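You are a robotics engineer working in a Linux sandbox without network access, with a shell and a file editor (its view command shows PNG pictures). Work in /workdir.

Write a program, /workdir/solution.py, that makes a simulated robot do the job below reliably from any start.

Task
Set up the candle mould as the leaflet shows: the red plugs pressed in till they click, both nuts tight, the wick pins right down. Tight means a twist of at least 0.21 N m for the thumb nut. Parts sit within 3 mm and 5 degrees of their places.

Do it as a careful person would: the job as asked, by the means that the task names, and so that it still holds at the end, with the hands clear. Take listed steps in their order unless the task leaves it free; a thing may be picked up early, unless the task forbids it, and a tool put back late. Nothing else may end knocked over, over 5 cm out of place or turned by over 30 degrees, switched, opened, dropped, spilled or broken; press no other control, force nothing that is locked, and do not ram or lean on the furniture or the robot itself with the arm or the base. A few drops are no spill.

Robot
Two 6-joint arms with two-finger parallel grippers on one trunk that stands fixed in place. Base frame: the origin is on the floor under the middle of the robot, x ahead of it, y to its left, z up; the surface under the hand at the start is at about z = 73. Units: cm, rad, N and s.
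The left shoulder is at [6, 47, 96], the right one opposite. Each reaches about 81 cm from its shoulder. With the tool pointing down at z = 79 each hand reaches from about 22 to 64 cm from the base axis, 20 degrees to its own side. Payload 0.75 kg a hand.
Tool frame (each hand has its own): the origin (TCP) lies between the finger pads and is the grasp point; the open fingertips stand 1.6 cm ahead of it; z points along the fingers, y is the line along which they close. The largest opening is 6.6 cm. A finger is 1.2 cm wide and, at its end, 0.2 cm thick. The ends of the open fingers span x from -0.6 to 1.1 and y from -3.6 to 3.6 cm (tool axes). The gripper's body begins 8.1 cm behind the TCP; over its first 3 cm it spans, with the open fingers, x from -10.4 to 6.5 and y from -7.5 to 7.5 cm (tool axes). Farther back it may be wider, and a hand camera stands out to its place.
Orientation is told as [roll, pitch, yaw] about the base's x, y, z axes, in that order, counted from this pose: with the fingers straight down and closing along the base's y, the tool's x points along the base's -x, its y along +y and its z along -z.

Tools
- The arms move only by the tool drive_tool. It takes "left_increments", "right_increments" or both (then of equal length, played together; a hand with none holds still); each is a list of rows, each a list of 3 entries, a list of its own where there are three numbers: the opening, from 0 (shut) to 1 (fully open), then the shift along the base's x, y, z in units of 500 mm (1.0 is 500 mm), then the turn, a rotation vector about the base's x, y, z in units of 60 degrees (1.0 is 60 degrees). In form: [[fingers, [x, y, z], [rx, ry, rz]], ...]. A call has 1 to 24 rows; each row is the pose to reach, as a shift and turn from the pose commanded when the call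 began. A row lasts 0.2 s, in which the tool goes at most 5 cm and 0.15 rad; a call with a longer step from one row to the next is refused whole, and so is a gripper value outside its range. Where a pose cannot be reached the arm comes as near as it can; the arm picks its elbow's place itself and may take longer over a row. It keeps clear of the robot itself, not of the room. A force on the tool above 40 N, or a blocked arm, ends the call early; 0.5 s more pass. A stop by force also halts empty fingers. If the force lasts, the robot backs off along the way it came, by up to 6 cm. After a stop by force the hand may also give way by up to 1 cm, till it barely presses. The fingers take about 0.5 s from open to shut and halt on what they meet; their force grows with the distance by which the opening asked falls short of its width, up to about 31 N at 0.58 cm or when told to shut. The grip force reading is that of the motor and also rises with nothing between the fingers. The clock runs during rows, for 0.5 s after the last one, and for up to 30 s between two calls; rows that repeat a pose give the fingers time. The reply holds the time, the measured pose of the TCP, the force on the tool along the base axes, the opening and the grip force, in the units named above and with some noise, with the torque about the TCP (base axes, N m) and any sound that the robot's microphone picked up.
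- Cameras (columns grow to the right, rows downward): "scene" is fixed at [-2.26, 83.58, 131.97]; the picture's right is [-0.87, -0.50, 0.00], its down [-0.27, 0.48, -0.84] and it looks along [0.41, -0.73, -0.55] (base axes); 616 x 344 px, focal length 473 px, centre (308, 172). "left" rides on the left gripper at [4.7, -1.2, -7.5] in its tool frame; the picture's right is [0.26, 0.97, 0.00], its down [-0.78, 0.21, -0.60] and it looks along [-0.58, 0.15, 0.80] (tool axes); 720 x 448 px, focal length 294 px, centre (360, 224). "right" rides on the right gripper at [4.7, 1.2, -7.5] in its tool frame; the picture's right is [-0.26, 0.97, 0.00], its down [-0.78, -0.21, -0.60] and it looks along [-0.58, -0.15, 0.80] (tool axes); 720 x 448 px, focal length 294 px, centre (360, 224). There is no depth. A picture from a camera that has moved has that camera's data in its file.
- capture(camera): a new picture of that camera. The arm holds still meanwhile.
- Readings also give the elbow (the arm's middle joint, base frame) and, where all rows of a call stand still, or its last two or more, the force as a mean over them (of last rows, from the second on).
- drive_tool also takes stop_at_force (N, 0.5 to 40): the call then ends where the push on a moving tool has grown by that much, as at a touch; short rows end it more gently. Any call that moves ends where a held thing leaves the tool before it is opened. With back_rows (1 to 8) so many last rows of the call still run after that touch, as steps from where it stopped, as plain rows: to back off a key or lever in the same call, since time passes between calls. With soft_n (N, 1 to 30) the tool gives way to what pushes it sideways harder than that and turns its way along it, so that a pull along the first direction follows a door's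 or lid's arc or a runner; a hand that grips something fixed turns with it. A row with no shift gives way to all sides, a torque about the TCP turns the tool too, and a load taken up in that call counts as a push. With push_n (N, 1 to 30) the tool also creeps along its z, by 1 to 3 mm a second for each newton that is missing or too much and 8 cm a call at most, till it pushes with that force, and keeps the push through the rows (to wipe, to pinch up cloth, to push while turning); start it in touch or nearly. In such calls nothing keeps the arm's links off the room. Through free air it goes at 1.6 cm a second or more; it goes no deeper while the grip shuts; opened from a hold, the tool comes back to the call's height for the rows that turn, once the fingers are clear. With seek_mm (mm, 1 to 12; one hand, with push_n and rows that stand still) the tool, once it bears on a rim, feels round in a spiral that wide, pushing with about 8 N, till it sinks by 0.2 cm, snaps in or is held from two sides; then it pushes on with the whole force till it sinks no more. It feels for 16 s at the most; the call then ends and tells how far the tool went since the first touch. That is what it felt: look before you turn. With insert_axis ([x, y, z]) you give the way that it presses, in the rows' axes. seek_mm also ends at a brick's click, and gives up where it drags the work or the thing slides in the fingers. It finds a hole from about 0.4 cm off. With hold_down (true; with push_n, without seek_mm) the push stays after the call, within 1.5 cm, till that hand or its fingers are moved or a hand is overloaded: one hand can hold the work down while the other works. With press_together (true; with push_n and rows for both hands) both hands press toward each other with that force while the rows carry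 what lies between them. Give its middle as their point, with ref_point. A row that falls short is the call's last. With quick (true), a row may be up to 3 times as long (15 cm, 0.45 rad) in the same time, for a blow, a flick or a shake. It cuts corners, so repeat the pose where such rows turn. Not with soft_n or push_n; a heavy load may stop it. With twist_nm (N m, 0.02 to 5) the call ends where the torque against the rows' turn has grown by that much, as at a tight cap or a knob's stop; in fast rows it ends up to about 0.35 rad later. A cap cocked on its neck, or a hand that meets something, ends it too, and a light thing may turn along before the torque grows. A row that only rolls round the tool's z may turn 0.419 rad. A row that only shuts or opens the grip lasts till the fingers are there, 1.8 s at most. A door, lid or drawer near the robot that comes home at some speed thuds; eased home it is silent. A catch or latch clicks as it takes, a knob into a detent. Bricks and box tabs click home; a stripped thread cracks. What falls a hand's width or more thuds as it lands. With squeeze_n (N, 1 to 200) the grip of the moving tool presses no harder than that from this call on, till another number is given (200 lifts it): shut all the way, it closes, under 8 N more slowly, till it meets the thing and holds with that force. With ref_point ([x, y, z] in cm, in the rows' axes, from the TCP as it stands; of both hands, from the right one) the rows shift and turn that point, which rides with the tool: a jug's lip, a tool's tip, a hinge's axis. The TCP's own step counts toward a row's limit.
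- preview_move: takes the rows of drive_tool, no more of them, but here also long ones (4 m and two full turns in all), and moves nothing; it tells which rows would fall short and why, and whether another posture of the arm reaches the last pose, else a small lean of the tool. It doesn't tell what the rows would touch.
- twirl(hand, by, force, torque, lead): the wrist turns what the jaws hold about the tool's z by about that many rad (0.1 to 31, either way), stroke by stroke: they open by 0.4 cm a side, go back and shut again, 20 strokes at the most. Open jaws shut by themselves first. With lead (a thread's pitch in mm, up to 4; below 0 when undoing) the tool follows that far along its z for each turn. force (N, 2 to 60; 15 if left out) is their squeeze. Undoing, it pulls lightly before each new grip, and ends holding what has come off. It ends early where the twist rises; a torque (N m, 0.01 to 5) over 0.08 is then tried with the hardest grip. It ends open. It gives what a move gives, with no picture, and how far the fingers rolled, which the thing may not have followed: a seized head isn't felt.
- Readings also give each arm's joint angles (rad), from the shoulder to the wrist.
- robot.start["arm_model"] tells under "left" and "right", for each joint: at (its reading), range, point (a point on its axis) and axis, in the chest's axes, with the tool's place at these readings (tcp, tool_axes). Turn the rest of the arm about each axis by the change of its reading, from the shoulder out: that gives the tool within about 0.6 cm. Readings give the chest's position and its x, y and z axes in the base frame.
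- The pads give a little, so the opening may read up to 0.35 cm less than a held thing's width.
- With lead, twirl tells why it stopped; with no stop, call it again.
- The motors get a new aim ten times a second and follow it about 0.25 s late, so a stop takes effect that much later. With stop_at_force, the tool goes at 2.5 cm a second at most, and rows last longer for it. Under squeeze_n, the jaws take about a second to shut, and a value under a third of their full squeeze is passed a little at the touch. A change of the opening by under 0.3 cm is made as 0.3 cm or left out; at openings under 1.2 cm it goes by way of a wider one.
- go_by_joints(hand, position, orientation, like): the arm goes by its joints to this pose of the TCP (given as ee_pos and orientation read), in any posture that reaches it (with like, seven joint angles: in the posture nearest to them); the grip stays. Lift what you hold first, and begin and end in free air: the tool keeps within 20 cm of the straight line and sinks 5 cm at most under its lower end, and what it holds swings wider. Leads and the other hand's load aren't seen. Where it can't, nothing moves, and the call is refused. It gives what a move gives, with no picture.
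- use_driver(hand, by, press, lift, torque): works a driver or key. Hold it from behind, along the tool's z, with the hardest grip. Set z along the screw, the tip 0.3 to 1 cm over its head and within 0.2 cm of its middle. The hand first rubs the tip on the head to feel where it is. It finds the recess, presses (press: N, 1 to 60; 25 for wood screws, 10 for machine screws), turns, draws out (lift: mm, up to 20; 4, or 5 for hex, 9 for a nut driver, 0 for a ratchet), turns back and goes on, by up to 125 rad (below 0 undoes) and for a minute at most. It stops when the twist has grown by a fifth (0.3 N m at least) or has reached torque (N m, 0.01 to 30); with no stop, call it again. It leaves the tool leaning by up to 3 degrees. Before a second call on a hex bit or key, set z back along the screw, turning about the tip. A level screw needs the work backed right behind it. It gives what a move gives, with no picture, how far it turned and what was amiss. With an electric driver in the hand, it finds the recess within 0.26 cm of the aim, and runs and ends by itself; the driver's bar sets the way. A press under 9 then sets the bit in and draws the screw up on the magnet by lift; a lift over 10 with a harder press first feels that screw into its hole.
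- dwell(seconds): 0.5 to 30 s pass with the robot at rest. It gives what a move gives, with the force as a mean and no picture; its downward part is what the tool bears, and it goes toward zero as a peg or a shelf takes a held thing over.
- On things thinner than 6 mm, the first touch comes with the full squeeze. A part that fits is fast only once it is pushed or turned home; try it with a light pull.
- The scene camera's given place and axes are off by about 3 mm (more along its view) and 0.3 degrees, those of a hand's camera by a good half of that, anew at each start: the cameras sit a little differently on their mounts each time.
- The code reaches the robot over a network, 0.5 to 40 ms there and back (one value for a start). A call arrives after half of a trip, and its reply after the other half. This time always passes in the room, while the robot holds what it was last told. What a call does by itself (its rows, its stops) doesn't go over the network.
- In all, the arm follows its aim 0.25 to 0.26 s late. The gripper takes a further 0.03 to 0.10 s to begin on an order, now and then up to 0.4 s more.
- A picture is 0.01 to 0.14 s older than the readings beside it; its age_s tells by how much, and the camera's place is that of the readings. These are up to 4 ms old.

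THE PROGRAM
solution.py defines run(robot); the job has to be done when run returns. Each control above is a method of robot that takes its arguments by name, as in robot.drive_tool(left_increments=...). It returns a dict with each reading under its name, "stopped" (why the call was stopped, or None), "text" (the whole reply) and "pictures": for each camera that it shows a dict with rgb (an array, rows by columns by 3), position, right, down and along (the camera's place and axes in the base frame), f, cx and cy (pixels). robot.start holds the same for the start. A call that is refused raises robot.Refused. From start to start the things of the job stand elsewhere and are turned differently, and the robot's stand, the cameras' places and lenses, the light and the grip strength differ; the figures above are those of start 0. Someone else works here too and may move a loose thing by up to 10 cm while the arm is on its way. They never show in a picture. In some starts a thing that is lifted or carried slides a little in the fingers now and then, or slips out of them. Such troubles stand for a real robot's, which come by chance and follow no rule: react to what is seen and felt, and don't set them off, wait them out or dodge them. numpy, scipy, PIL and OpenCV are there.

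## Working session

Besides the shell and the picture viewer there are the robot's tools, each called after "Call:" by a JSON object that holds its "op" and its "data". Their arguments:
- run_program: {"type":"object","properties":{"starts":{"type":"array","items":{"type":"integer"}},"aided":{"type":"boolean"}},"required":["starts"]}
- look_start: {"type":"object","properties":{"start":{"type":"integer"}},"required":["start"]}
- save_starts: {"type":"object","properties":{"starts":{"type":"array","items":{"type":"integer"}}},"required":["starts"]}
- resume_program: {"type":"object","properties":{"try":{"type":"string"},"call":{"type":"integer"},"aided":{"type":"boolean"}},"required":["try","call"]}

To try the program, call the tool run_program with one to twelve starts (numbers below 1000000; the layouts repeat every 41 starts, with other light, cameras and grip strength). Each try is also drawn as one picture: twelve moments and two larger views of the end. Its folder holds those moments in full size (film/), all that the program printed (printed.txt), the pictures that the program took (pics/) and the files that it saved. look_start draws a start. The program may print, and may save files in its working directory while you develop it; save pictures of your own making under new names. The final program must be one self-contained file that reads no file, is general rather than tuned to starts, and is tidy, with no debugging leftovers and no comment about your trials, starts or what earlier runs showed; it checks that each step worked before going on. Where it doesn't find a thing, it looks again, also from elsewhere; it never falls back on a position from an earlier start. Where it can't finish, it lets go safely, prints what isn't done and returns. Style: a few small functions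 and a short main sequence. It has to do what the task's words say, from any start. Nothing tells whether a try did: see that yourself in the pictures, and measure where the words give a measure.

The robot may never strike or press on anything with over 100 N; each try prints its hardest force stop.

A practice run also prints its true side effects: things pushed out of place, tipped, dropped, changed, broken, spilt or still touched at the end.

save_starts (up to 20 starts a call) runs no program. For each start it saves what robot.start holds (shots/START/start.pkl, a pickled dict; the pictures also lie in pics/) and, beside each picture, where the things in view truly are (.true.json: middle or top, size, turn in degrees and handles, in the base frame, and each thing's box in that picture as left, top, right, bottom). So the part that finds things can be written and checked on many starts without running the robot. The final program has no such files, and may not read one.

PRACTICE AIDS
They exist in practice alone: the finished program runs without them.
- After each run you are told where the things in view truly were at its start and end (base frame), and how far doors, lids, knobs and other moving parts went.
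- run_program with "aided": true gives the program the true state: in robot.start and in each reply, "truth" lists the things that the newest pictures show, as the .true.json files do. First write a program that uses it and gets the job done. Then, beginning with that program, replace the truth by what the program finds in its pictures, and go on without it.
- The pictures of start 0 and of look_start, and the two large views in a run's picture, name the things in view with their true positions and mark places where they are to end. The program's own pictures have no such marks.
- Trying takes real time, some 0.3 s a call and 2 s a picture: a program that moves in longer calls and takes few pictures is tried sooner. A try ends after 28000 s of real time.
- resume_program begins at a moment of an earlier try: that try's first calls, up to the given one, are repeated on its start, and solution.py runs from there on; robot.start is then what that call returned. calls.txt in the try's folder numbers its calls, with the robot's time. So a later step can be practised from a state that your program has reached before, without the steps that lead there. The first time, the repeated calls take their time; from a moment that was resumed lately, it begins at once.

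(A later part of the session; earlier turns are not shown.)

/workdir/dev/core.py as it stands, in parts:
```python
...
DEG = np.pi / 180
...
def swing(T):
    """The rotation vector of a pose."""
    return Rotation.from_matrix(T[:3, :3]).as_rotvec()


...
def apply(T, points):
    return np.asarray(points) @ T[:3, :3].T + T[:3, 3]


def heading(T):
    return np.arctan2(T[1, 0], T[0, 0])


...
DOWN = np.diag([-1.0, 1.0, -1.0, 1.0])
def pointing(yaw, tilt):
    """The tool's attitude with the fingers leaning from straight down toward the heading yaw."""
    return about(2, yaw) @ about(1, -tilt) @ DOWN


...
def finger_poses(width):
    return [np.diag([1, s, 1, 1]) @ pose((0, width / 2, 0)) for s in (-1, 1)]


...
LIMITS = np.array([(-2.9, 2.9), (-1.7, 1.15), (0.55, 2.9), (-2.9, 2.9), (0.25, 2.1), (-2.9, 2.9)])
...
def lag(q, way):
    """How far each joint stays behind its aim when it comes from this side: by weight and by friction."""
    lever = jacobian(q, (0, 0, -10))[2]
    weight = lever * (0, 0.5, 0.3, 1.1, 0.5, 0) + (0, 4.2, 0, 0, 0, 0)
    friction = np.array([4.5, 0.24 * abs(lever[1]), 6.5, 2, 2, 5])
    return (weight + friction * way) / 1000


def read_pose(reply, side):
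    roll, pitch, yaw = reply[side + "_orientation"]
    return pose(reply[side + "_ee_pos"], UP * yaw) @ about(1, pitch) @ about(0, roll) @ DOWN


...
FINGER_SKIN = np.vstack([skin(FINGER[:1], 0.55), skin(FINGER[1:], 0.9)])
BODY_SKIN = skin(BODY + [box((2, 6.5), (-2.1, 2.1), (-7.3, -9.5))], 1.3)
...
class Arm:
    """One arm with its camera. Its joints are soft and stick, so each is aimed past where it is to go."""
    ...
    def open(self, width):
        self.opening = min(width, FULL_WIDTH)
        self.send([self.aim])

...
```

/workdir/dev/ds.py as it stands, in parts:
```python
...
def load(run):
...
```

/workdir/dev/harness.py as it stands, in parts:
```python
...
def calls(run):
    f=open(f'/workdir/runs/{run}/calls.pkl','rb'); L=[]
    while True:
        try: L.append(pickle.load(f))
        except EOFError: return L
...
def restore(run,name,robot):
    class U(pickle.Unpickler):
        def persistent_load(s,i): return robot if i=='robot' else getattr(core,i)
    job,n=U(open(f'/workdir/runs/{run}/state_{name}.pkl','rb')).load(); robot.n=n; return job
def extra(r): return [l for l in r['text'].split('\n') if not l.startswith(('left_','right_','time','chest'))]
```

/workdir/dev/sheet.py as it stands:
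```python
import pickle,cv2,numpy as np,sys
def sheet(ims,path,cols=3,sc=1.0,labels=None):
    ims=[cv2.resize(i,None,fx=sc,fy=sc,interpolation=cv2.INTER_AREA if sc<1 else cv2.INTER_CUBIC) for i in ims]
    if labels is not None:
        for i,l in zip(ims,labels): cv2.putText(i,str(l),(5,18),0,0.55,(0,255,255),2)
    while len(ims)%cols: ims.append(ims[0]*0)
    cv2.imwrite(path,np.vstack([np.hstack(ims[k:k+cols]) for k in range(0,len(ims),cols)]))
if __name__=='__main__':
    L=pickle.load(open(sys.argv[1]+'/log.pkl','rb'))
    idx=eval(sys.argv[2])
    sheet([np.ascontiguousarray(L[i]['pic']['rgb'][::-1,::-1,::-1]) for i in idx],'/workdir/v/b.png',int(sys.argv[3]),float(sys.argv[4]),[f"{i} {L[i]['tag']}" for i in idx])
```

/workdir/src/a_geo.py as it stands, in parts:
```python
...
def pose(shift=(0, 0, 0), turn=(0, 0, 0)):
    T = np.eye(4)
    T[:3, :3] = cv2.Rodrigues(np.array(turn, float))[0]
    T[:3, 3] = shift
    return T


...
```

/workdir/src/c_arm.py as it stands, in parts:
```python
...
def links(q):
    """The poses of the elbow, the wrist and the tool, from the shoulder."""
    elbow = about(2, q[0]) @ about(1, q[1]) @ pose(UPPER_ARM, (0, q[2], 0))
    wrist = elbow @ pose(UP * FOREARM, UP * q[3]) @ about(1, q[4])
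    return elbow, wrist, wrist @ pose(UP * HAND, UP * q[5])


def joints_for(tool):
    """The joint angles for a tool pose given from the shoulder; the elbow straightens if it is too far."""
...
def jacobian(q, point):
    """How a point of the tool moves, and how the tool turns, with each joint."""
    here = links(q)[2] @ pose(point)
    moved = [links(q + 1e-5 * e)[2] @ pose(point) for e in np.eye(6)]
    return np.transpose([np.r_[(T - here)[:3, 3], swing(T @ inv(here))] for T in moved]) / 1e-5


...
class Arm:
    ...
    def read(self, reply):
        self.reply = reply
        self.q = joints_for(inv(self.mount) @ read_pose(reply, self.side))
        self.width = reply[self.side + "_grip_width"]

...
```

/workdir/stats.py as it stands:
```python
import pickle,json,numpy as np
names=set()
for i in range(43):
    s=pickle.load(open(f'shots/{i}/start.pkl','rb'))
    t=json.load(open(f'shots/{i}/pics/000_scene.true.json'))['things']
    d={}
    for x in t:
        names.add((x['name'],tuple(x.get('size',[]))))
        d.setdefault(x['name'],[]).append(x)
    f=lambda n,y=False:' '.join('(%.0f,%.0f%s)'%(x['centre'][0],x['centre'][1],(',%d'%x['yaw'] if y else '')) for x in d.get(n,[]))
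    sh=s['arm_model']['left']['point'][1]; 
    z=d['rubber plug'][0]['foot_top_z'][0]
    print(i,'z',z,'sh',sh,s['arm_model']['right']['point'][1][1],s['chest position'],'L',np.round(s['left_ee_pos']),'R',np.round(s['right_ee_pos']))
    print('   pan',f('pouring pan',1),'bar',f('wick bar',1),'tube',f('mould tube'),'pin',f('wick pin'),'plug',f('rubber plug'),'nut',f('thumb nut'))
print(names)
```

```bash
cd /workdir/dev; cat > lg.py <<'E'
import sys
from harness import *
L=calls(sys.argv[1]); a=int(sys.argv[2]) if len(sys.argv)>2 else 1; b=int(sys.argv[3]) if len(sys.argv)>3 else 10**6
for n,(name,k,r) in list(enumerate(L))[a:b]:
    if name=='capture': print(n,name,k); continue
    s='left' if 'left_increments' in k or k.get('hand')=='left' else 'right'
    rows=k.get(s+'_increments')
    print(n,name[:5],s[0],r['time_s'],len(rows) if rows else '',(np.array(rows[-1][1])*50).round(2) if rows else '',r[s+'_ee_pos'],r[s+'_orientation'],r.get(s+'_mean force',r[s+'_contact_force']),r[s+'_grip_width'],r[s+'_finger_force'],{a:b for a,b in k.items() if 'incr' not in a},[e for e in extra(r) if 'joints allow' not in e])
E
python3 lg.py 012_start8
```

```text
1 drive l 126.7 3 [ 0.38 -0.01  0.11] [45.32, 2.23, 78.78] [0.032, -0.169, -0.86] [-3.0, 2.9, 0.3] 2.55 32.6 {} []
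2 drive l 127.9 3 [-0.32  0.04 -1.08] [45.29, 2.26, 77.92] [0.032, -0.166, -0.86] [-1.2, 1.2, 0.3] 2.55 33.0 {} []
3 drive l 129.2 4 [-0.23 -0.3   0.14] [45.42, 2.04, 78.19] [0.028, -0.173, -0.864] [0.2, 0.4, 0.0] 2.55 33.6 {} []
4 drive l 130.6 4 [-0.07  0.07 -0.05] [45.35, 2.14, 77.99] [0.028, -0.171, -0.864] [0.5, -1.1, 0.8] 2.55 33.5 {} []
5 drive l 131.9 4 [-0.02  0.    0.09] [45.25, 2.28, 77.85] [0.031, -0.168, -0.864] [1.3, 0.5, 3.0] 2.55 33.4 {} []
6 drive l 133.2 4 [ 0.05 -0.09  0.19] [45.16, 2.25, 78.06] [0.031, -0.166, -0.864] [1.3, -0.2, -0.6] 2.55 33.2 {} []
7 drive l 134.6 4 [ 0.11 -0.07  0.05] [45.11, 2.27, 78.11] [0.03, -0.161, -0.862] [-2.6, 3.5, 1.0] 2.55 33.2 {} []
8 drive l 135.9 4 [ 0.15 -0.09  0.01] [45.46, 1.91, 78.31] [0.031, -0.183, -0.864] [0.8, -1.0, 0.9] 2.55 33.1 {} []
9 drive l 137.3 4 [ 0.18  0.15 -0.55] [45.5, 1.89, 77.93] [0.031, -0.185, -0.864] [-0.6, 0.0, 0.1] 2.55 32.8 {} []
10 drive l 138.4 3 [ 0.12 -0.1  -0.34] [45.4, 2.01, 77.39] [0.032, -0.176, -0.864] [-2.9, 2.3, 0.7] 3.43 33.1 {} []
11 drive l 139.8 4 [-0.29  0.27 -0.73] [45.41, 1.97, 77.22] [0.032, -0.176, -0.864] [-1.9, 4.0, 4.9] 3.57 33.1 {} []
12 drive l 141.1 4 [-0.29  0.28 -0.72] [45.43, 1.94, 77.19] [0.026, -0.178, -0.86] [0.1, 1.1, 8.5] 3.57 32.8 {} []
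13 drive l 142.5 4 [-0.3   0.28 -0.72] [45.42, 1.95, 77.18] [0.026, -0.174, -0.859] [-0.6, -0.6, 12.9] 3.57 32.6 {} []
14 drive l 143.8 4 [-0.3   0.29 -0.71] [45.42, 1.96, 77.17] [0.024, -0.175, -0.859] [1.0, -1.3, 17.0] 3.57 33.2 {} []
15 drive l 145.2 4 [-0.31  0.3  -0.7 ] [45.4, 1.99, 77.17] [0.024, -0.173, -0.857] [0.5, -0.9, 18.8] 3.57 32.9 {} []
16 drive l 146.5 4 [-0.32  0.3  -0.69] [45.42, 2.02, 77.07] [0.023, -0.173, -0.857] [3.6, -3.2, 23.2] 3.57 33.1 {} ['heard: snap']
17 drive l 147.9 4 [-0.32  0.31 -0.68] [45.42, 2.03, 77.06] [0.021, -0.173, -0.855] [4.3, -4.0, 25.0] 3.57 33.5 {} []
18 drive l 149.2 4 [ 2.13 -2.03  4.96] [45.4, 2.01, 77.08] [0.025, -0.174, -0.859] [0.2, -0.9, 1.4] 3.57 33.8 {} []
19 drive l 150.5 1 [0. 0. 0.] [45.46, 2.02, 77.1] [0.028, -0.178, -0.862] [1.08, -0.88, 0.41] 3.88 0.1 {} []
20 drive l 152.2 6 [-0.36  0.51  6.43] [45.1, 2.42, 82.43] [0.03, -0.187, -0.86] [3.4, -2.7, -1.0] 3.88 0.0 {} []
21 capture {'camera': 'left'}
22 drive l 157.8 22 [-13.08  38.76  19.74] [32.57, 40.56, 104.15] [0.004, -0.016, -0.262] [1.6, -0.6, 1.2] 3.88 0.0 {} []
23 drive l 159.1 4 [-3.42  2.29 -0.18] [29.13, 42.86, 104.02] [0.0, 0.004, -0.206] [0.8, -0.5, 1.0] 3.88 0.1 {} []
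24 drive r 164.2 22 [  4.43  51.57 -16.39] [33.07, 7.71, 86.77] [0.044, -0.462, 1.098] [-1.2, -3.1, 0.4] 6.61 0.1 {} []
25 drive r 165.9 6 [-8.65  8.12 -6.67] [25.61, 15.88, 80.85] [0.051, -0.571, 1.241] [0.0, -6.4, 5.5] 6.54 0.0 {} []
26 drive r 166.7 1 [0. 0. 0.] [25.61, 15.89, 80.85] [0.052, -0.571, 1.241] [0.66, -6.24, 6.01] 6.54 0.0 {} []
27 capture {'camera': 'right'}
28 drive r 169.9 13 [ 0.92  2.74 -3.23] [25.82, 19.0, 77.87] [0.052, -0.573, 1.255] [-1.9, -7.7, 8.5] 3.85 0.1 {} []
29 drive r 170.7 3 [-0.16 -0.13 -1.54] [25.82, 19.0, 77.87] [0.052, -0.573, 1.255] [-1.4, -7.8, 8.0] 3.85 0.2 {} ["right hand out of reach, approached as far as the arm can: row 1 (row 1: the arm would meet the robot's body; short by 1.4 cm and 0.0 rad)"]
30 drive r 171.6 4 [ 0.1  -0.31 -1.37] [25.84, 19.04, 77.87] [0.052, -0.578, 1.254] [1.7, -1.3, 8.9] 3.85 0.1 {} ["right hand out of reach, approached as far as the arm can: row 2 (row 2: the arm would meet the robot's body; short by 1.3 cm and 0.017 rad)"]
31 drive r 172.6 4 [-0.22 -0.27 -1.37] [25.86, 19.0, 77.87] [0.058, -0.583, 1.241] [4.1, 5.8, 7.2] 3.85 0.0 {} ["right hand out of reach, approached as far as the arm can: row 2 (row 2: the arm would meet the robot's body; short by 1.0 cm and 0.017 rad)"]
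32 drive r 173.5 4 [-0.24 -0.27 -1.37] [25.72, 18.82, 77.84] [0.054, -0.573, 1.248] [4.7, 5.1, 7.0] 3.85 0.1 {} ["right hand out of reach, approached as far as the arm can: row 2 (row 2: the arm would meet the robot's body; short by 1.3 cm and 0.017 rad)"]
33 drive r 174.3 4 [-0.16 -0.18 -1.35] [25.65, 18.78, 77.81] [0.054, -0.567, 1.249] [4.9, 3.3, 6.0] 3.85 0.1 {} ["right hand out of reach, approached as far as the arm can: row 1 (row 1: the arm would meet the robot's body; short by 0.8 cm and 0.017 rad)"]
34 drive r 175.0 4 [-0.11 -0.18 -1.33] [25.56, 18.81, 77.83] [0.052, -0.569, 1.255] [5.0, 3.8, 5.3] 3.85 0.0 {} ["right hand out of reach, approached as far as the arm can: row 1 (row 1: the arm would meet the robot's body; short by 1.2 cm and 0.017 rad)"]
35 drive r 175.8 4 [-0.06 -0.23 -1.34] [25.55, 18.81, 77.82] [0.052, -0.569, 1.256] [4.3, 3.4, 4.7] 3.85 0.1 {} ["right hand out of reach, approached as far as the arm can: row 1 (row 1: the arm would meet the robot's body; short by 1.0 cm and 0.017 rad)"]
36 drive r 176.7 1 [0. 0. 0.] [25.51, 18.78, 77.81] [0.054, -0.567, 1.255] [3.62, 1.1, 6.1] 0.0 25.9 {} []
```

View /workdir/runs/012_start8/film.png

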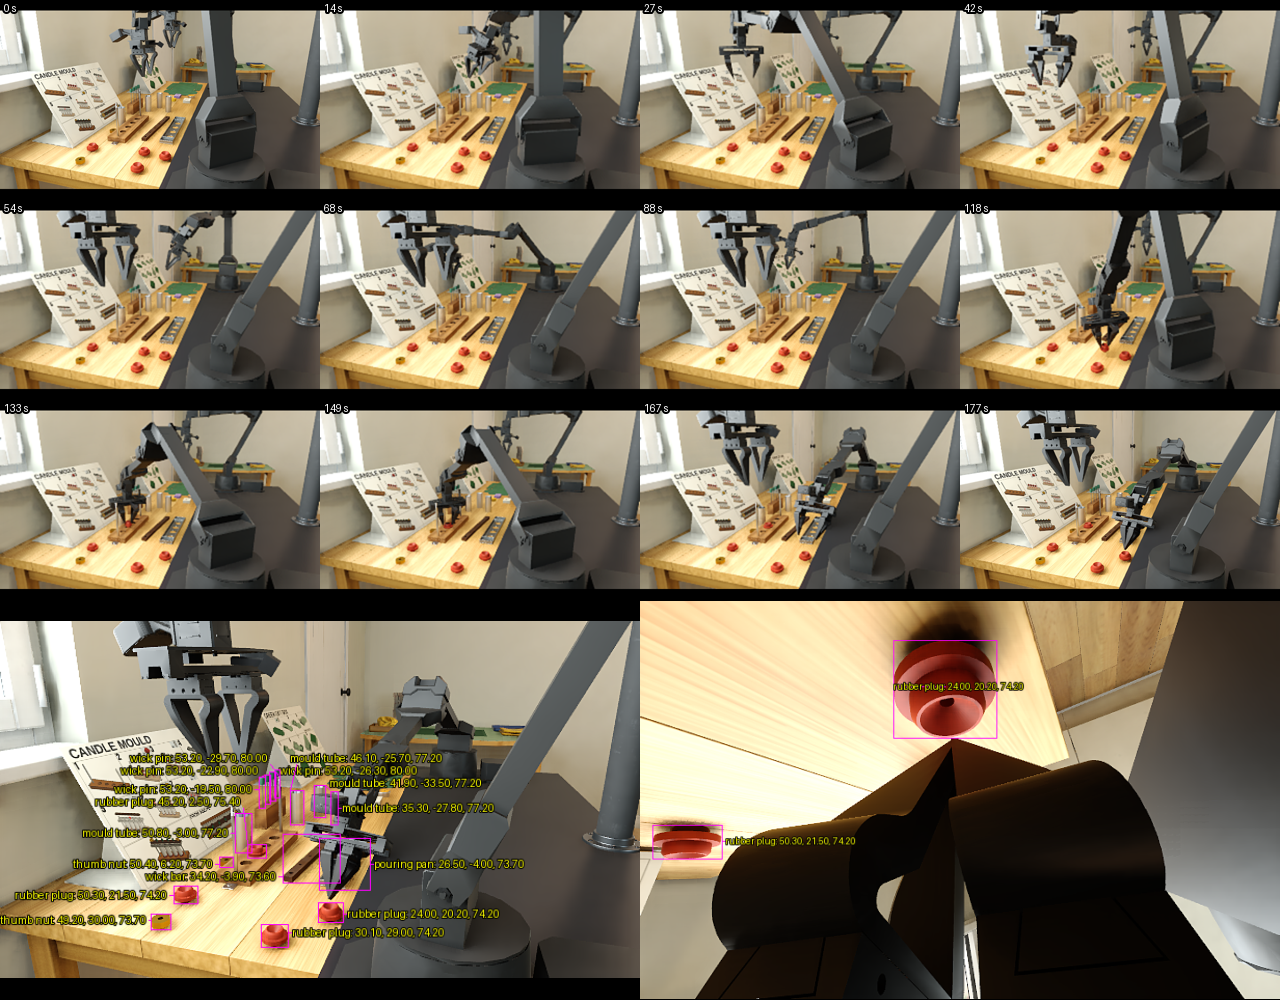

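```bash
cd /workdir/dev; cat > t8.py <<'E'
from t1 import *
from harness import *
class R: pass
j=restore('011_start8','hover',R()); a=j.arms[0]
L=calls('012_start8'); C=a.mount@links(a.aim)[2]
np.set_printoptions(precision=1)
q0=None
for n in range(1,19):
    name,k,r=L[n]; rows=k['left_increments']; aims=[]
    for o,s,t in rows:
        T=pose(turn=np.array(t)*60*DEG)@C; T[:3,3]=C[:3,3]+np.array(s)*50; aims.append(joints_for(inv(a.mount)@T))
    C=T; a.read(r)
    if q0 is None: q0=a.q.copy()
    print(n,'first aim',(aims[0]-q0)*1000,'last aim',(aims[-1]-q0)*1000,'q',(a.q-q0)*1000,'aim-q',(aims[-1]-a.q)*1000)
print(lag(a.q,0)*1000,(lag(a.q,1)-lag(a.q,0))*1000)
print(jacobian(a.q,(0,0,3)))
E
python3 t8.py
```

```text
1 first aim [  3.8 -16.6  -8.8  -2.8  -8.3   3.3] last aim [  4.3  -9.7 -19.2  -4.    2.1   3.3] q [0. 0. 0. 0. 0. 0.] aim-q [  4.3  -9.7 -19.2  -4.    2.1   3.3]
2 first aim [ 2.  -2.3 -7.2 -4.6 -9.3  5.6] last aim [  0.9   2.3  -6.1  -4.1 -15.    5.6] q [ -0.1  14.5   1.3   0.3 -12.7  -0.6] aim-q [  0.9 -12.2  -7.3  -4.4  -2.2   6.2]
3 first aim [  7.7 -33.6 -22.3  -5.7  -2.9   8.3] last aim [ -4.8   0.7  -7.7  -5.5 -15.    8.3] q [  0.8  15.4  -9.4  -5.3 -10.2   7.1] aim-q [ -5.6 -14.7   1.7  -0.1  -4.8   1.3]
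4 first aim [  7.  -35.8 -16.5  -3.3  -4.7   5.7] last aim [ -5.5  -1.4  -1.9  -3.3 -16.8   5.7] q [  1.   14.9  -1.5  -5.3 -15.6   7.1] aim-q [ -6.5 -16.3  -0.4   2.   -1.2  -1.4]
5 first aim [  6.2 -37.6 -16.2  -1.2  -2.8   3. ] last aim [ -6.3  -3.2  -1.6  -1.2 -14.8   3. ] q [  0.2  12.1   8.8  -1.6 -20.    4.3] aim-q [ -6.5 -15.3 -10.4   0.4   5.2  -1.3]
6 first aim [  6.  -37.4 -23.1  -1.7   2.3   2.3] last aim [-6.5 -3.  -8.5 -1.7 -9.8  2.3] q [ -1.3   8.6   7.9  -1.4 -13.7   2.9] aim-q [ -5.2 -11.7 -16.5  -0.3   3.9  -0.6]
7 first aim [  6.8 -34.8 -29.4  -2.3   2.9   2.6] last aim [ -5.7  -0.5 -14.9  -2.3  -9.1   2.6] q [-1.5  9.8  3.2 -2.3 -5.   1.4] aim-q [ -4.1 -10.3 -18.   -0.   -4.1   1.1]
8 first aim [  7.8 -33.1 -32.4  -2.3  -2.5   3.9] last aim [ -4.7   1.3 -17.8  -2.3 -14.6   3.9] q [ -1.2  10.8  -3.2  -1.3 -21.7   2.7] aim-q [ -3.5  -9.6 -14.6  -1.    7.2   1.2]
9 first aim [ -2.4   3.9 -17.4  -2.3 -17.7   3.9] last aim [ -0.7  10.3 -16.3  -2.3 -25.1   3.8] q [ -0.9  17.2  -2.3  -1.1 -31.1   2.6] aim-q [  0.2  -7.  -14.   -1.1   6.    1.2]
10 first aim [ -0.4  15.2 -19.   -2.3 -30.6   3.8] last aim [ -0.2  18.7 -20.2  -2.3 -34.4   3.8] q [ -1.2  26.7  -3.1   0.1 -30.7   1.7] aim-q [  1.   -8.  -17.1  -2.4  -3.8   2.1]
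11 first aim [ -0.2  21.7 -18.4  -3.1 -33.3   3.8] last aim [ -0.2  27.7 -14.7  -4.7 -31.    3.7] q [ -1.6  31.2  -6.1   0.2 -32.1   1.3] aim-q [ 1.3 -3.5 -8.6 -4.9  1.1  2.4]
12 first aim [ -0.2  30.7 -12.9  -5.6 -29.9   3.7] last aim [ -0.2  36.6  -9.3  -7.2 -27.6   3.6] q [  0.3  31.7  -5.9  -6.3 -34.9   2.4] aim-q [-0.5  4.9 -3.3 -0.9  7.2  1.2]
13 first aim [ -0.2  39.6  -7.4  -8.  -26.5   3.6] last aim [ -0.2  45.6  -3.8  -9.7 -24.3   3.5] q [  0.2  34.6 -11.8  -6.2 -27.8   1.5] aim-q [-0.4 11.1  8.  -3.5  3.6  2.1]
14 first aim [ -0.2  48.6  -1.9 -10.5 -23.1   3.5] last aim [ -0.2  54.6   1.7 -12.2 -20.9   3.4] q [  1.   33.5  -9.3  -8.7 -30.4   3.5] aim-q [-1.2 21.  11.  -3.5  9.5 -0. ]
15 first aim [ -0.2  57.6   3.5 -13.  -19.7   3.4] last aim [ -0.2  63.5   7.2 -14.6 -17.5   3.3] q [  1.   33.6  -9.7  -8.3 -28.    1.3] aim-q [-1.2 29.9 16.9 -6.4 10.5  2. ]
16 first aim [ -0.2  66.5   9.  -15.5 -16.4   3.3] last aim [ -0.2  72.5  12.7 -17.1 -14.1   3.3] q [  1.9  34.9  -8.7  -9.6 -30.3   2.9] aim-q [-2.2 37.6 21.4 -7.5 16.2  0.3]
17 first aim [ -0.2  75.5  14.5 -18.  -13.    3.2] last aim [ -0.2  81.5  18.1 -19.6 -10.7   3.2] q [  2.6  34.7  -8.1 -11.7 -30.8   2.7] aim-q [-2.9 46.7 26.2 -7.9 20.1  0.5]
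18 first aim [ -0.2  60.6   5.4 -13.8 -18.6   3.4] last aim [ -0.2  18.7 -20.2  -2.3 -34.4   3.8] q [  1.   33.6  -6.4  -7.5 -32.3   2.8] aim-q [ -1.2 -14.9 -13.8   5.2  -2.1   1. ]
[  0.  -24.8  -8.9   0.3  -0.9   0. ] [ 4.5 13.9  6.5  2.   2.   5. ]
[[ 45.3 -14.3 -21.8  15.1 -14.5   0. ]
 [ 39.8  16.6  25.3  12.7  17.4   0. ]
 [  0.  -60.3 -32.    0.5  -4.    0. ]
 [  0.    0.8   0.8   0.6   0.8   0.1]
 [  0.    0.7   0.7  -0.7   0.6  -0.1]
 [  1.    0.   -0.   -0.4   0.   -1. ]]
```

```bash
cd /workdir; cat > solution.py <<'E'
import sys; sys.path.insert(0,'/workdir/dev')
from core import *
from harness import *
def run(robot):
    out=[]; rng=np.random.default_rng(1)
    for side in ('left','right'):
        a=Arm(robot,side); C=read_pose(robot.start,side); n=0
        while n<150:
            p=np.array([rng.uniform(14,34),rng.uniform(-35,35),rng.choice([75,75,77,80,85,92,100])]); out_=np.arctan2(p[1]-a.mount[1,3],p[0]-6)
            yaw=out_+rng.uniform(-100,100)*DEG*(rng.random()<.5); tilt=rng.choice([0,0,20,35,50])*DEG
            T=pose(p)@pointing(yaw,tilt); q=joints_for(inv(a.mount)@T)
            if not ((q>LIMITS[:,0])&(q<LIMITS[:,1])).all(): continue
            n+=1
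            V=T.copy(); V[:3,3]+=(6,0,10)
            rows=[[1,((X-C)[:3,3]/50).tolist(),(swing(X@inv(C))/60/DEG).tolist()] for X in (V,T)]
            try: t=robot.preview_move(**{side+'_increments':rows})['text']
            except robot.Refused as e: t='REF '+str(e)
            out.append((side,T,q,t))
    pickle.dump(out,open('prev.pkl','wb'))
    for o in out[:3]: print(o[3])
E
```

```text
(no output)
```

Call:
{"op": "run_program", "data": {"starts": [8], "aided": true}}

```text
start 8: the program ran to its end; ended at 8 s after 300 calls; force stops 0; side effects: none; picture: runs/013_start8/film.png
truly, at the start (base frame, cm): pouring pan middle [26.5, -4.0, 73.7], turned -90.0 degrees; wick bar middle [34.2, -3.9, 73.6], turned -96.0 degrees; mould tube middle [41.9, -33.5, 77.2], turned 156.0 degrees; wick pin middle [53.2, -19.5, 80.0], turned -90.0 degrees; mould tube middle [35.3, -27.8, 77.2], turned 163.0 degrees; wick pin middle [53.2, -22.9, 80.0], turned -90.0 degrees; mould tube middle [50.8, -3.0, 77.2], turned -13.0 degrees; wick pin middle [53.2, -26.3, 80.0], turned -90.0 degrees; mould tube middle [46.1, -25.7, 77.2], turned 57.0 degrees; wick pin middle [53.2, -29.7, 80.0], turned -90.0 degrees; rubber plug middle [30.1, 29.0, 74.2], turned -11.0 degrees; rubber plug middle [24.0, 20.2, 74.2], turned -89.0 degrees; rubber plug middle [50.3, 21.5, 74.2], turned -73.0 degrees; rubber plug middle [31.5, 19.4, 74.2], turned -20.0 degrees; thumb nut middle [49.2, 30.0, 73.7], turned -65.0 degrees; thumb nut middle [50.4, 6.2, 73.7], turned -111.0 degrees
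truly, at the end (base frame, cm): pouring pan middle [26.5, -4.0, 73.7], turned -90.0 degrees; wick bar middle [34.2, -3.9, 73.6], turned -96.0 degrees; mould tube middle [41.9, -33.5, 77.2], turned 156.0 degrees; wick pin middle [53.2, -19.5, 80.0], turned -90.0 degrees; mould tube middle [35.3, -27.8, 77.2], turned 163.0 degrees; wick pin middle [53.2, -22.9, 80.0], turned -90.0 degrees; mould tube middle [50.8, -3.0, 77.2], turned -13.0 degrees; wick pin middle [53.2, -26.3, 80.0], turned -90.0 degrees; mould tube middle [46.1, -25.7, 77.2], turned 57.0 degrees; wick pin middle [53.2, -29.7, 80.0], turned -90.0 degrees; rubber plug middle [30.1, 29.0, 74.2], turned -11.0 degrees; rubber plug middle [24.0, 20.2, 74.2], turned -89.0 degrees; rubber plug middle [50.3, 21.5, 74.2], turned -73.0 degrees; rubber plug middle [31.5, 19.4, 74.2], turned -20.0 degrees; thumb nut middle [49.2, 30.0, 73.7], turned -65.0 degrees; thumb nut middle [50.4, 6.2, 73.7], turned -111.0 degrees
left hand would fall short: row 2 (row 2: the arm would meet the robot's body; short by 0.6 cm and 0.0 rad; no clear posture reaches the last pose from here; it does with the tool turned by [-0.192, 0.175, 0.0] rad about the base axes)
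every row is in reach
left hand would fall short: row 1 (row 1: joint 5 at its end (1 is at the shoulder); short by 2.5 cm and 0.192 rad; another posture of the arm reaches the last pose)
```

```bash
cd /workdir; python3 -c "
import pickle,collections,re
o=pickle.load(open('runs/013_start8/prev.pkl','rb'))
c=collections.Counter(re.sub(r'[-\d.]+','#',x[3]) for x in o)
for k,v in c.most_common(12): print(v,k[:400])
"
```

```text
185 every row is in reach
33 left hand would fall short: row # (row #: the arm would meet the robot's body; short by # cm and # rad; no clear posture reaches the last pose from here)
28 right hand would fall short: row # (row #: the arm would meet the robot's body; short by # cm and # rad; no clear posture reaches the last pose from here)
17 right hand would fall short: row # (row #: the arm would meet the robot's body; short by # cm and # rad; no clear posture reaches the last pose from here; it does with the tool turned by [#, #, #] rad about the base axes)
10 left hand would fall short: row # (row #: the arm would meet the robot's body; short by # cm and # rad; no clear posture reaches the last pose from here; it does with the tool turned by [#, #, #] rad about the base axes)
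5 right hand would fall short: row #, # (row #: the arm would meet the other arm; short by # cm and # rad; another posture of the arm reaches the last pose)
4 left hand would fall short: row # (row #: the arm is stretched; short by # cm and # rad; another posture of the arm reaches the last pose)
4 left hand would fall short: row #, # (row #: the arm is stretched; short by # cm and # rad; another posture of the arm reaches the last pose)
3 left hand would fall short: row # (row #: joint # at its end (# is at the shoulder); short by # cm and # rad; another posture of the arm reaches the last pose)
2 right hand would fall short: row #, # (row #: the arm is stretched; short by # cm and # rad; no clear posture reaches the last pose from here; it does with the tool turned by [#, #, #] rad about the base axes)
2 right hand would fall short: row #, # (row #: the arm is stretched; short by # cm and # rad; another posture of the arm reaches the last pose)
1 left hand would fall short: row #, # (row #: joint # at its end (# is at the shoulder); short by # cm and # rad; another posture of the arm reaches the last pose)
```

```bash
cd /workdir/dev; cat > t9.py <<'E'
from core import *
import pickle,re
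o=pickle.load(open('../runs/013_start8/prev.pkl','rb'))
rows=[]
for side,T,q,t in o:
    bad="robot's body" in t
    if not bad and t!='every row is in reach': continue
    sh=float(re.findall(r'short by ([\d.]+) cm',t)[-1]) if bad else 0
    P=np.vstack([apply(T,BODY_SKIN)]+[apply(T@F,FINGER_SKIN) for F in finger_poses(6.6)])
    rows.append((bad,sh,side,T,q,P))
from scipy.optimize import differential_evolution as de
# model: box x<X, z<Z
for bad,sh,side,T,q,P in sorted(rows,key=lambda r:r[3][0,3]):
    if T[0,3]<29 and T[2,3]<90 or bad: print(int(bad),sh,side[0],T[:3,3].round(1),'tilt',round(np.arccos(-T[2,2])/DEG),'hd',round(heading(T@DOWN)/DEG),'minx',P[:,0].min().round(1), 'wrist',apply(T,(0,0,-20)).round(0))
E
python3 t9.py | awk 'NR%2==0 || $1==1' | tail -120
```

```text
1 5.5 r [14.3  7.1 80. ] tilt 0 hd -18 minx 7.5 wrist [ 14.   7. 100.]
1 11.5 r [14.4 -9.1 75. ] tilt 35 hd 57 minx 3.0 wrist [  8. -19.  91.]
1 9.5 r [ 14.5 -19.4  75. ] tilt 35 hd -1 minx -1.0 wrist [  3. -19.  91.]
1 5.2 l [14.8 18.8 80. ] tilt 0 hd -73 minx 6.7 wrist [ 15.  19. 100.]
1 11.0 l [14.9 22.5 75. ] tilt 0 hd -70 minx 6.8 wrist [15. 22. 95.]
1 11.2 r [14.9  3.5 75. ] tilt 0 hd 80 minx 7.0 wrist [15.  4. 95.]
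1 9.1 r [15.   6.8 77. ] tilt 20 hd 72 minx 5.7 wrist [13.  0. 96.]
0 0 r [15.  -6.1 85. ] tilt 20 hd 143 minx 8.4 wrist [ 21. -10. 104.]
1 8.8 l [15.2  9.8 75. ] tilt 0 hd -162 minx 4.6 wrist [15. 10. 95.]
1 5.1 l [15.3 -9.  80. ] tilt 50 hd -120 minx 10.0 wrist [23.  4. 93.]
1 5.1 l [15.3 22.8 80. ] tilt 0 hd -94 minx 7.6 wrist [ 15.  23. 100.]
1 8.8 r [ 15.4 -13.8  75. ] tilt 20 hd 160 minx 8.4 wrist [ 22. -16.  94.]
1 5.1 l [15.5 -0.8 80. ] tilt 0 hd -79 minx 7.6 wrist [ 16.  -1. 100.]
0 0 l [15.6 24.9 85. ] tilt 50 hd 9 minx -3.8 wrist [ 0. 23. 98.]
1 8.3 r [ 15.7 -31.1  77. ] tilt 0 hd -20 minx 8.9 wrist [ 16. -31.  97.]
1 5.3 r [ 15.9 -12.2  80. ] tilt 0 hd 74 minx 7.8 wrist [ 16. -12. 100.]
1 8.7 l [16.2 -3.8 77. ] tilt 0 hd -79 minx 8.3 wrist [16. -4. 97.]
1 7.5 r [ 16.4 -18.4  75. ] tilt 0 hd 165 minx 5.7 wrist [ 16. -18.  95.]
1 9.9 l [16.4 -9.8 75. ] tilt 0 hd -60 minx 8.4 wrist [ 16. -10.  95.]
1 10.2 r [16.4  3.3 75. ] tilt 0 hd 78 minx 8.5 wrist [16.  3. 95.]
1 5.5 l [16.6  1.7 80. ] tilt 20 hd -78 minx 7.8 wrist [15.  8. 99.]
1 9.5 l [16.6 -8.7 75. ] tilt 20 hd -46 minx 6.5 wrist [12. -4. 94.]
1 8.7 r [ 16.6 -29.8  77. ] tilt 0 hd 58 minx 8.7 wrist [ 17. -30.  97.]
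1 10.1 r [16.6  8.9 75. ] tilt 20 hd 79 minx 8.0 wrist [15.  2. 94.]
1 9.8 l [16.6 -9.  75. ] tilt 20 hd -79 minx 8.0 wrist [15. -2. 94.]
1 4.5 l [16.6 -7.9 80. ] tilt 0 hd -4 minx 10.0 wrist [ 17.  -8. 100.]
1 5.4 r [ 16.7 -24.8  80. ] tilt 0 hd 60 minx 8.7 wrist [ 17. -25. 100.]
1 4.4 r [ 17.2 -34.5  80. ] tilt 0 hd 11 minx 10.4 wrist [ 17. -34. 100.]
1 8.6 l [17.2 -9.7 75. ] tilt 50 hd -110 minx 11.2 wrist [22.  5. 88.]
1 8.6 l [ 17.3 -10.7  75. ] tilt 0 hd -49 minx 9.6 wrist [ 17. -11.  95.]
1 4.7 l [17.3 29.1 77. ] tilt 0 hd -6 minx 10.6 wrist [17. 29. 97.]
1 7.6 r [17.5 -0.8 75. ] tilt 0 hd 31 minx 10.9 wrist [18. -1. 95.]
1 7.2 l [17.6  8.9 77. ] tilt 0 hd -124 minx 9.8 wrist [18.  9. 97.]
0 0 l [17.7 22.9 85. ] tilt 50 hd -98 minx 10.8 wrist [20. 38. 98.]
1 7.7 r [17.8  4.8 77. ] tilt 0 hd 77 minx 9.8 wrist [18.  5. 97.]
1 7.5 l [17.8  2.6 77. ] tilt 20 hd -75 minx 8.9 wrist [16.  9. 96.]
1 7.4 r [ 17.9 -25.6  77. ] tilt 0 hd 61 minx 9.9 wrist [ 18. -26.  97.]
1 6.7 l [18.2 -1.5 75. ] tilt 50 hd -125 minx 13.5 wrist [27. 11. 88.]
1 4.2 l [18.2 34.4 80. ] tilt 35 hd 28 minx 2.9 wrist [ 8. 29. 96.]
1 8.3 l [ 18.3 -14.7  75. ] tilt 20 hd -79 minx 9.6 wrist [17. -8. 94.]
1 6.7 l [18.5 -2.2 77. ] tilt 0 hd -76 minx 10.5 wrist [18. -2. 97.]
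1 5.9 l [18.7 15.8 75. ] tilt 20 hd -10 minx 7.4 wrist [12. 17. 94.]
1 8.4 r [18.8 13.7 75. ] tilt 35 hd 78 minx 9.6 wrist [16.  3. 91.]
1 3.6 r [18.8  3.5 77. ] tilt 50 hd 150 minx 16.0 wrist [32. -4. 90.]
1 7.4 r [ 19. -29.  75.] tilt 0 hd 73 minx 10.9 wrist [ 19. -29.  95.]
0 0 l [ 19. -20.  85.] tilt 50 hd -55 minx 5.2 wrist [10. -7. 98.]
1 4.1 r [19.2  1.7 80. ] tilt 0 hd 47 minx 11.7 wrist [ 19.   2. 100.]
0 0 l [19.3 26.9 85. ] tilt 50 hd -125 minx 14.6 wrist [28. 39. 98.]
1 5.4 l [19.4 -8.2 75. ] tilt 0 hd -148 minx 9.3 wrist [19. -8. 95.]
1 4.8 l [19.4  5.3 77. ] tilt 50 hd -119 minx 14.1 wrist [27. 19. 90.]
1 7.2 l [19.5 -5.6 75. ] tilt 20 hd -76 minx 10.6 wrist [18.  1. 94.]
1 4.1 l [19.5  3.5 80. ] tilt 20 hd -73 minx 10.4 wrist [18. 10. 99.]
1 6.5 l [19.6 28.9 75. ] tilt 20 hd -92 minx 12.1 wrist [20. 36. 94.]
1 2.8 r [ 19.7 -34.3  80. ] tilt 0 hd -31 minx 13.0 wrist [ 20. -34. 100.]
1 5.3 l [19.8 15.4 77. ] tilt 0 hd -70 minx 11.7 wrist [20. 15. 97.]
1 3.6 r [ 20.  -16.2  75. ] tilt 0 hd 161 minx 9.4 wrist [ 20. -16.  95.]
1 4.5 r [20.   2.8 75. ] tilt 20 hd 136 minx 13.7 wrist [25. -2. 94.]
1 4.6 l [20. 22. 77.] tilt 20 hd -106 minx 12.9 wrist [22. 29. 96.]
1 4.2 l [20.1 34.9 77. ] tilt 0 hd -41 minx 12.9 wrist [20. 35. 97.]
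1 5.9 r [20.2  3.5 75. ] tilt 0 hd 112 minx 12.2 wrist [20.  4. 95.]
1 2.6 r [20.4  4.3 77. ] tilt 0 hd 158 minx 9.9 wrist [20.  4. 97.]
1 2.1 r [ 20.5 -13.7  77. ] tilt 0 hd 161 minx 9.9 wrist [ 21. -14.  97.]
1 5.7 r [20.5 -0.  75. ] tilt 0 hd 69 minx 12.5 wrist [21. -0. 95.]
1 0.4 l [20.6  7.5 75. ] tilt 35 hd -144 minx 16.8 wrist [30. 14. 91.]
1 6.2 r [20.7 13.7 75. ] tilt 20 hd 76 minx 11.8 wrist [19.  7. 94.]
1 4.8 r [ 21.  -18.6  75. ] tilt 0 hd 102 minx 13.2 wrist [ 21. -19.  95.]
1 1.3 l [21.2 -0.4 80. ] tilt 0 hd -138 minx 11.9 wrist [ 21.  -0. 100.]
1 2.3 r [ 21.2 -12.2  77. ] tilt 0 hd -26 minx 14.4 wrist [ 21. -12.  97.]
0 0 l [21.2  3.8 77. ] tilt 50 hd -170 minx 19.4 wrist [36.  6. 90.]
1 1.8 l [21.3 26.8 80. ] tilt 0 hd -53 minx 13.5 wrist [ 21.  27. 100.]
1 6.2 l [ 21.4 -12.1  75. ] tilt 35 hd -75 minx 11.9 wrist [19. -1. 91.]
1 1.2 r [ 21.5 -14.9  80. ] tilt 20 hd 125 minx 15.3 wrist [ 25. -21.  99.]
1 2.7 r [21.6 -4.1 75. ] tilt 0 hd 147 minx 11.6 wrist [22. -4. 95.]
0 0 l [21.7  4.2 85. ] tilt 35 hd -120 minx 15.8 wrist [ 27.  14. 101.]
1 2.6 l [21.9 28.1 77. ] tilt 0 hd -50 minx 14.3 wrist [22. 28. 97.]
1 1.5 r [ 22.1 -10.4  80. ] tilt 0 hd 66 minx 14.0 wrist [ 22. -10. 100.]
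0 0 l [22.4 11.4 85. ] tilt 0 hd -65 minx 14.3 wrist [ 22.  11. 105.]
1 2.6 r [ 22.4 -14.6  77. ] tilt 0 hd 66 minx 14.3 wrist [ 22. -15.  97.]
1 1.8 l [22.7 26.  77. ] tilt 0 hd -52 minx 14.9 wrist [23. 26. 97.]
0 0 l [22.7  6.9 85. ] tilt 20 hd -67 minx 13.2 wrist [ 20.  13. 104.]
1 1.1 r [22.8 -1.8 75. ] tilt 0 hd 22 minx 16.0 wrist [23. -2. 95.]
1 8.7 r [ 22.9 -18.4  75. ] tilt 50 hd -19 minx 3.7 wrist [  8. -13.  88.]
1 1.8 r [23.1 -7.9 77. ] tilt 0 hd 66 minx 15.0 wrist [23. -8. 97.]
0 0 l [23.3 -1.3 80. ] tilt 0 hd -13 minx 16.5 wrist [ 23.  -1. 100.]
1 1.5 l [23.3 26.9 75. ] tilt 0 hd -49 minx 15.6 wrist [23. 27. 95.]
0 0 l [23.3 12.7 85. ] tilt 0 hd -20 minx 16.5 wrist [ 23.  13. 105.]
1 0.4 l [ 23.4 -23.6  80. ] tilt 50 hd -91 minx 15.9 wrist [24. -8. 93.]
1 1.5 r [23.4 -7.6 77. ] tilt 0 hd 66 minx 15.3 wrist [23. -8. 97.]
1 1.2 l [23.4 26.  75. ] tilt 0 hd -50 minx 15.7 wrist [23. 26. 95.]
0 0 l [23.5  9.8 85. ] tilt 0 hd 33 minx 16.9 wrist [ 24.  10. 105.]
0 0 r [ 23.5 -17.2  85. ] tilt 0 hd 59 minx 15.6 wrist [ 24. -17. 105.]
1 0.6 r [ 23.6 -29.9  80. ] tilt 20 hd -47 minx 13.5 wrist [ 19. -25.  99.]
0 0 l [23.7 17.6 75. ] tilt 0 hd -141 minx 14.2 wrist [24. 18. 95.]
1 1.0 l [23.7 -8.7 80. ] tilt 35 hd -73 minx 13.8 wrist [20.  2. 96.]
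0 0 r [23.8 -3.1 80. ] tilt 20 hd 40 minx 13.3 wrist [19. -8. 99.]
1 0.9 r [ 23.8 -12.4  77. ] tilt 0 hd 63 minx 15.8 wrist [ 24. -12.  97.]
1 1.7 r [ 23.9 -18.9  77. ] tilt 20 hd -8 minx 12.7 wrist [ 17. -18.  96.]
0 0 r [24.  -2.5 77. ] tilt 0 hd 0 minx 17.5 wrist [24. -3. 97.]
1 0.6 l [24.2 31.5 75. ] tilt 0 hd 49 minx 16.6 wrist [24. 32. 95.]
0 0 r [ 24.4 -30.4  75. ] tilt 0 hd 42 minx 17.1 wrist [ 24. -30.  95.]
0 0 r [24.5 -7.4 80. ] tilt 35 hd 87 minx 16.5 wrist [ 24. -19.  96.]
1 1.2 r [25.1 -9.5 75. ] tilt 20 hd -36 minx 14.3 wrist [20. -5. 94.]
0 0 l [25.2 -5.3 75. ] tilt 0 hd -109 minx 17.2 wrist [25. -5. 95.]
0 0 l [25.2 25.9 75. ] tilt 0 hd -127 minx 17.2 wrist [25. 26. 95.]
0 0 l [25.3 30.6 75. ] tilt 0 hd -40 minx 18.2 wrist [25. 31. 95.]
0 0 l [25.5 20.2 75. ] tilt 20 hd -109 minx 18.5 wrist [28. 27. 94.]
0 0 l [25.5 32.7 75. ] tilt 20 hd 31 minx 14.5 wrist [20. 29. 94.]
0 0 l [25.8  0.2 75. ] tilt 0 hd -67 minx 17.7 wrist [26.  0. 95.]
1 0.6 r [ 26.  -29.2  75. ] tilt 20 hd -49 minx 16.0 wrist [ 22. -24.  94.]
1 1.3 r [26.1 15.3 75. ] tilt 35 hd 72 minx 16.2 wrist [23.  4. 91.]
1 4.1 l [26.1 26.3 75. ] tilt 50 hd 52 minx 11.6 wrist [17. 14. 88.]
0 0 r [26.7  0.5 75. ] tilt 20 hd 149 minx 19.9 wrist [33. -3. 94.]
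1 0.7 l [26.9  4.4 75. ] tilt 35 hd 25 minx 11.4 wrist [16. -0. 91.]
0 0 l [27.5 30.9 77. ] tilt 0 hd -56 minx 19.6 wrist [27. 31. 97.]
0 0 l [27.6 -4.2 80. ] tilt 20 hd -25 minx 16.4 wrist [21. -1. 99.]
0 0 l [28.2 35.  80. ] tilt 0 hd -8 minx 21.5 wrist [ 28.  35. 100.]
0 0 l [28.6  1.3 75. ] tilt 0 hd -64 minx 20.6 wrist [29.  1. 95.]
0 0 r [ 28.7 -27.7  75. ] tilt 0 hd 3 minx 22.1 wrist [ 29. -28.  95.]
1 1.2 r [ 31.2 -26.4  75. ] tilt 50 hd -22 minx 12.2 wrist [ 17. -21.  88.]
```

```bash
cd /workdir/dev; cat >> t9.py <<'E'
print('====')
res=[]
for X in np.arange(15,22,.5):
  for Z in np.arange(78,90,.5):
    g=np.array([np.maximum(P[:,0]-X,P[:,2]-Z).min() for *_,P in rows]); b=np.array([r[0] for r in rows])
    res.append((g[b].max(),X,Z,(g[~b]<g[b].max()).sum()))
res.sort(key=lambda r:(r[3],abs(r[0])))
for r in res[:12]: print(np.round(r,2))
X,Z=17.5,84
for bad,sh,side,T,q,P in rows:
    g=np.maximum(P[:,0]-X,P[:,2]-Z).min()
    if -2<g<2: print(int(bad),sh,round(g,1),T[:3,3].round(1),'tilt',round(np.arccos(-T[2,2])/DEG),'hd',round(heading(T@DOWN)/DEG))
E
python3 t9.py | sed -n '/====/,$p' | sort -k3 -n | head -90; cd ..; python3 stats.py 2>/dev/null | head -5
```

```text
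1 1.5 -2.0 [23.4 -7.6 77. ] tilt 0 hd 66
1 2.6 -2.0 [20.4  4.3 77. ] tilt 0 hd 158
1 1.5 -1.8 [23.3 26.9 75. ] tilt 0 hd -49
1 2.7 -1.8 [21.6 -4.1 75. ] tilt 0 hd 147
1 0.7 -1.7 [26.9  4.4 75. ] tilt 35 hd 25
1 1.2 -1.7 [23.4 26.  75. ] tilt 0 hd -50
1 0.9 -1.6 [ 23.8 -12.4  77. ] tilt 0 hd 63
1 2.8 -1.6 [ 19.7 -34.3  80. ] tilt 0 hd -31
1 1.1 -1.5 [22.8 -1.8 75. ] tilt 0 hd 22
1 2.1 -1.5 [ 20.5 -13.7  77. ] tilt 0 hd 161
1 3.6 -1.5 [18.8  3.5 77. ] tilt 50 hd 150
1 0.4 -1.3 [ 23.4 -23.6  80. ] tilt 50 hd -91
1 1.2 -1.3 [25.1 -9.5 75. ] tilt 20 hd -36
1 1.3 -1.3 [26.1 15.3 75. ] tilt 35 hd 72
0 0 -1.1 [25.5 32.7 75. ] tilt 20 hd 31
1 1.8 -1.0 [21.3 26.8 80. ] tilt 0 hd -53
1 0.6 -0.9 [24.2 31.5 75. ] tilt 0 hd 49
1 1.2 -0.9 [ 31.2 -26.4  75. ] tilt 50 hd -22
0 0 -0.8 [ 17.5 -20.9  85. ] tilt 20 hd 17
0 0 -0.8 [ 19. -20.  85.] tilt 50 hd -55
0 0 -0.8 [ 19.6 -19.9  85. ] tilt 35 hd -78
0 0 -0.8 [15.  -6.1 85. ] tilt 20 hd 143
0 0 -0.8 [15.6 24.9 85. ] tilt 50 hd 9
0 0 -0.8 [17.7 22.9 85. ] tilt 50 hd -98
0 0 -0.8 [19.3 26.9 85. ] tilt 50 hd -125
0 0 -0.8 [23.8 -3.1 80. ] tilt 20 hd 40
0 0 -0.8 [24.   5.8 80. ] tilt 20 hd -66
0 0 -0.8 [24.4 -1.5 80. ] tilt 20 hd -69
1 0.6 -0.8 [ 23.6 -29.9  80. ] tilt 20 hd -47
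1 0.6 -0.8 [ 26.  -29.2  75. ] tilt 20 hd -49
1 1.3 -0.8 [21.2 -0.4 80. ] tilt 0 hd -138
1 1.5 -0.8 [ 22.1 -10.4  80. ] tilt 0 hd 66
0 0 -0.7 [ 20.3 -17.1  85. ] tilt 35 hd -106
0 0 -0.7 [23.7 17.6 75. ] tilt 0 hd -141
1 0.4 -0.6 [20.6  7.5 75. ] tilt 35 hd -144
0 0 -0.5 [ 16.1 -26.5  85. ] tilt 0 hd 130
0 0 -0.5 [ 17.9 -27.7  85. ] tilt 0 hd 58
0 0 -0.5 [15.5  1.3 85. ] tilt 0 hd -148
0 0 -0.5 [15.6  5.3 85. ] tilt 0 hd 80
0 0 -0.5 [19.3 27.4 85. ] tilt 50 hd -151
0 0 -0.5 [24.5 -7.4 80. ] tilt 35 hd 87
0 0 -0.4 [ 24.4 -30.4  75. ] tilt 0 hd 42
0 0 -0.3 [25.2 -5.3 75. ] tilt 0 hd -109
1 1.2 -0.3 [ 21.5 -14.9  80. ] tilt 20 hd 125
0 0 -0.2 [ 31.  -15.3  77. ] tilt 50 hd -8
0 0 -0.2 [20.8 -4.4 85. ] tilt 0 hd -110
0 0 -0.0 [18.6 19.  85. ] tilt 35 hd 7
====
0 0 0.1 [25.2 25.9 75. ] tilt 0 hd -127
0 0 0.2 [21.1 31.1 85. ] tilt 50 hd 50
0 0 0.2 [21.5  5.4 85. ] tilt 35 hd 74
0 0 0.2 [25.8  0.2 75. ] tilt 0 hd -67
0 0 0.3 [24.  -2.5 77. ] tilt 0 hd 0
0 0 0.4 [23.5 -8.  77. ] tilt 35 hd -122
0 0 0.6 [21.7  4.2 85. ] tilt 35 hd -120
0 0 0.7 [25.3 30.6 75. ] tilt 0 hd -40
0 0 0.8 [ 22.7 -14.4  80. ] tilt 35 hd 132
0 0 0.8 [26.4  2.2 75. ] tilt 0 hd 68
0 0 0.9 [22.7  6.9 85. ] tilt 20 hd -67
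0 0 1.0 [22.4 11.4 85. ] tilt 0 hd -65
0 0 1.0 [23.3 -1.3 80. ] tilt 0 hd -13
0 0 1.0 [25.5 20.2 75. ] tilt 20 hd -109
0 0 1.2 [29.  -9.9 75. ] tilt 35 hd -68
0 0 1.5 [27.6 -4.2 80. ] tilt 20 hd -25
0 0 1.8 [ 23.5 -17.2  85. ] tilt 0 hd 59
0 0 1.9 [21.2  3.8 77. ] tilt 50 hd -170
[1.00e-02 1.80e+01 8.25e+01 8.00e+00]
[1.0e-02 1.8e+01 8.3e+01 8.0e+00]
[ 1.01 17.   81.5   8.  ]
[ 1.01 17.   82.    8.  ]
[ 0.51 17.5  82.    8.  ]
[ 0.51 17.5  82.5   8.  ]
[-0.49 18.5  83.    8.  ]
[-0.49 18.5  83.5   8.  ]
[-0.99 19.   83.5   8.  ]
[-0.99 19.   84.    8.  ]
[-1.49 19.5  84.    8.  ]
[-1.49 19.5  84.5   8.  ]
0 z 73.0 sh [6.0, 47.0, 0.0] -47.0 [-0.01, -0.01, 96.0] L [ 41.  23. 101.] R [ 35. -69. 100.]
   pan (32,11,-97) bar (44,12,92) tube (46,-24) (49,-15) (57,13) pin (58,-10) (58,-13) (58,-16) (58,-20) plug (33,40) (30,31) (50,32) (40,34) nut (60,42) (56,29)
1 z 73.0 sh [6.0, 47.0, 0.0] -47.0 [-0.01, 0.0, 96.01] L [ 35.   4. 101.] R [ 37. -36. 108.]
   pan (32,-9,-84) bar (40,-20,-85) tube (56,-5) (44,-42) (34,-36) (49,-33) pin (58,-30) (58,-33) (58,-36) (58,-40) plug (35,18) (32,11) (48,18) (42,5) nut (62,18) (56,9)
2 z 73.0 sh [6.0, 47.0, 0.0] -47.0 [0.0, 0.0, 96.01] L [ 28.   5. 104.] R [ 34. -24. 107.]
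```

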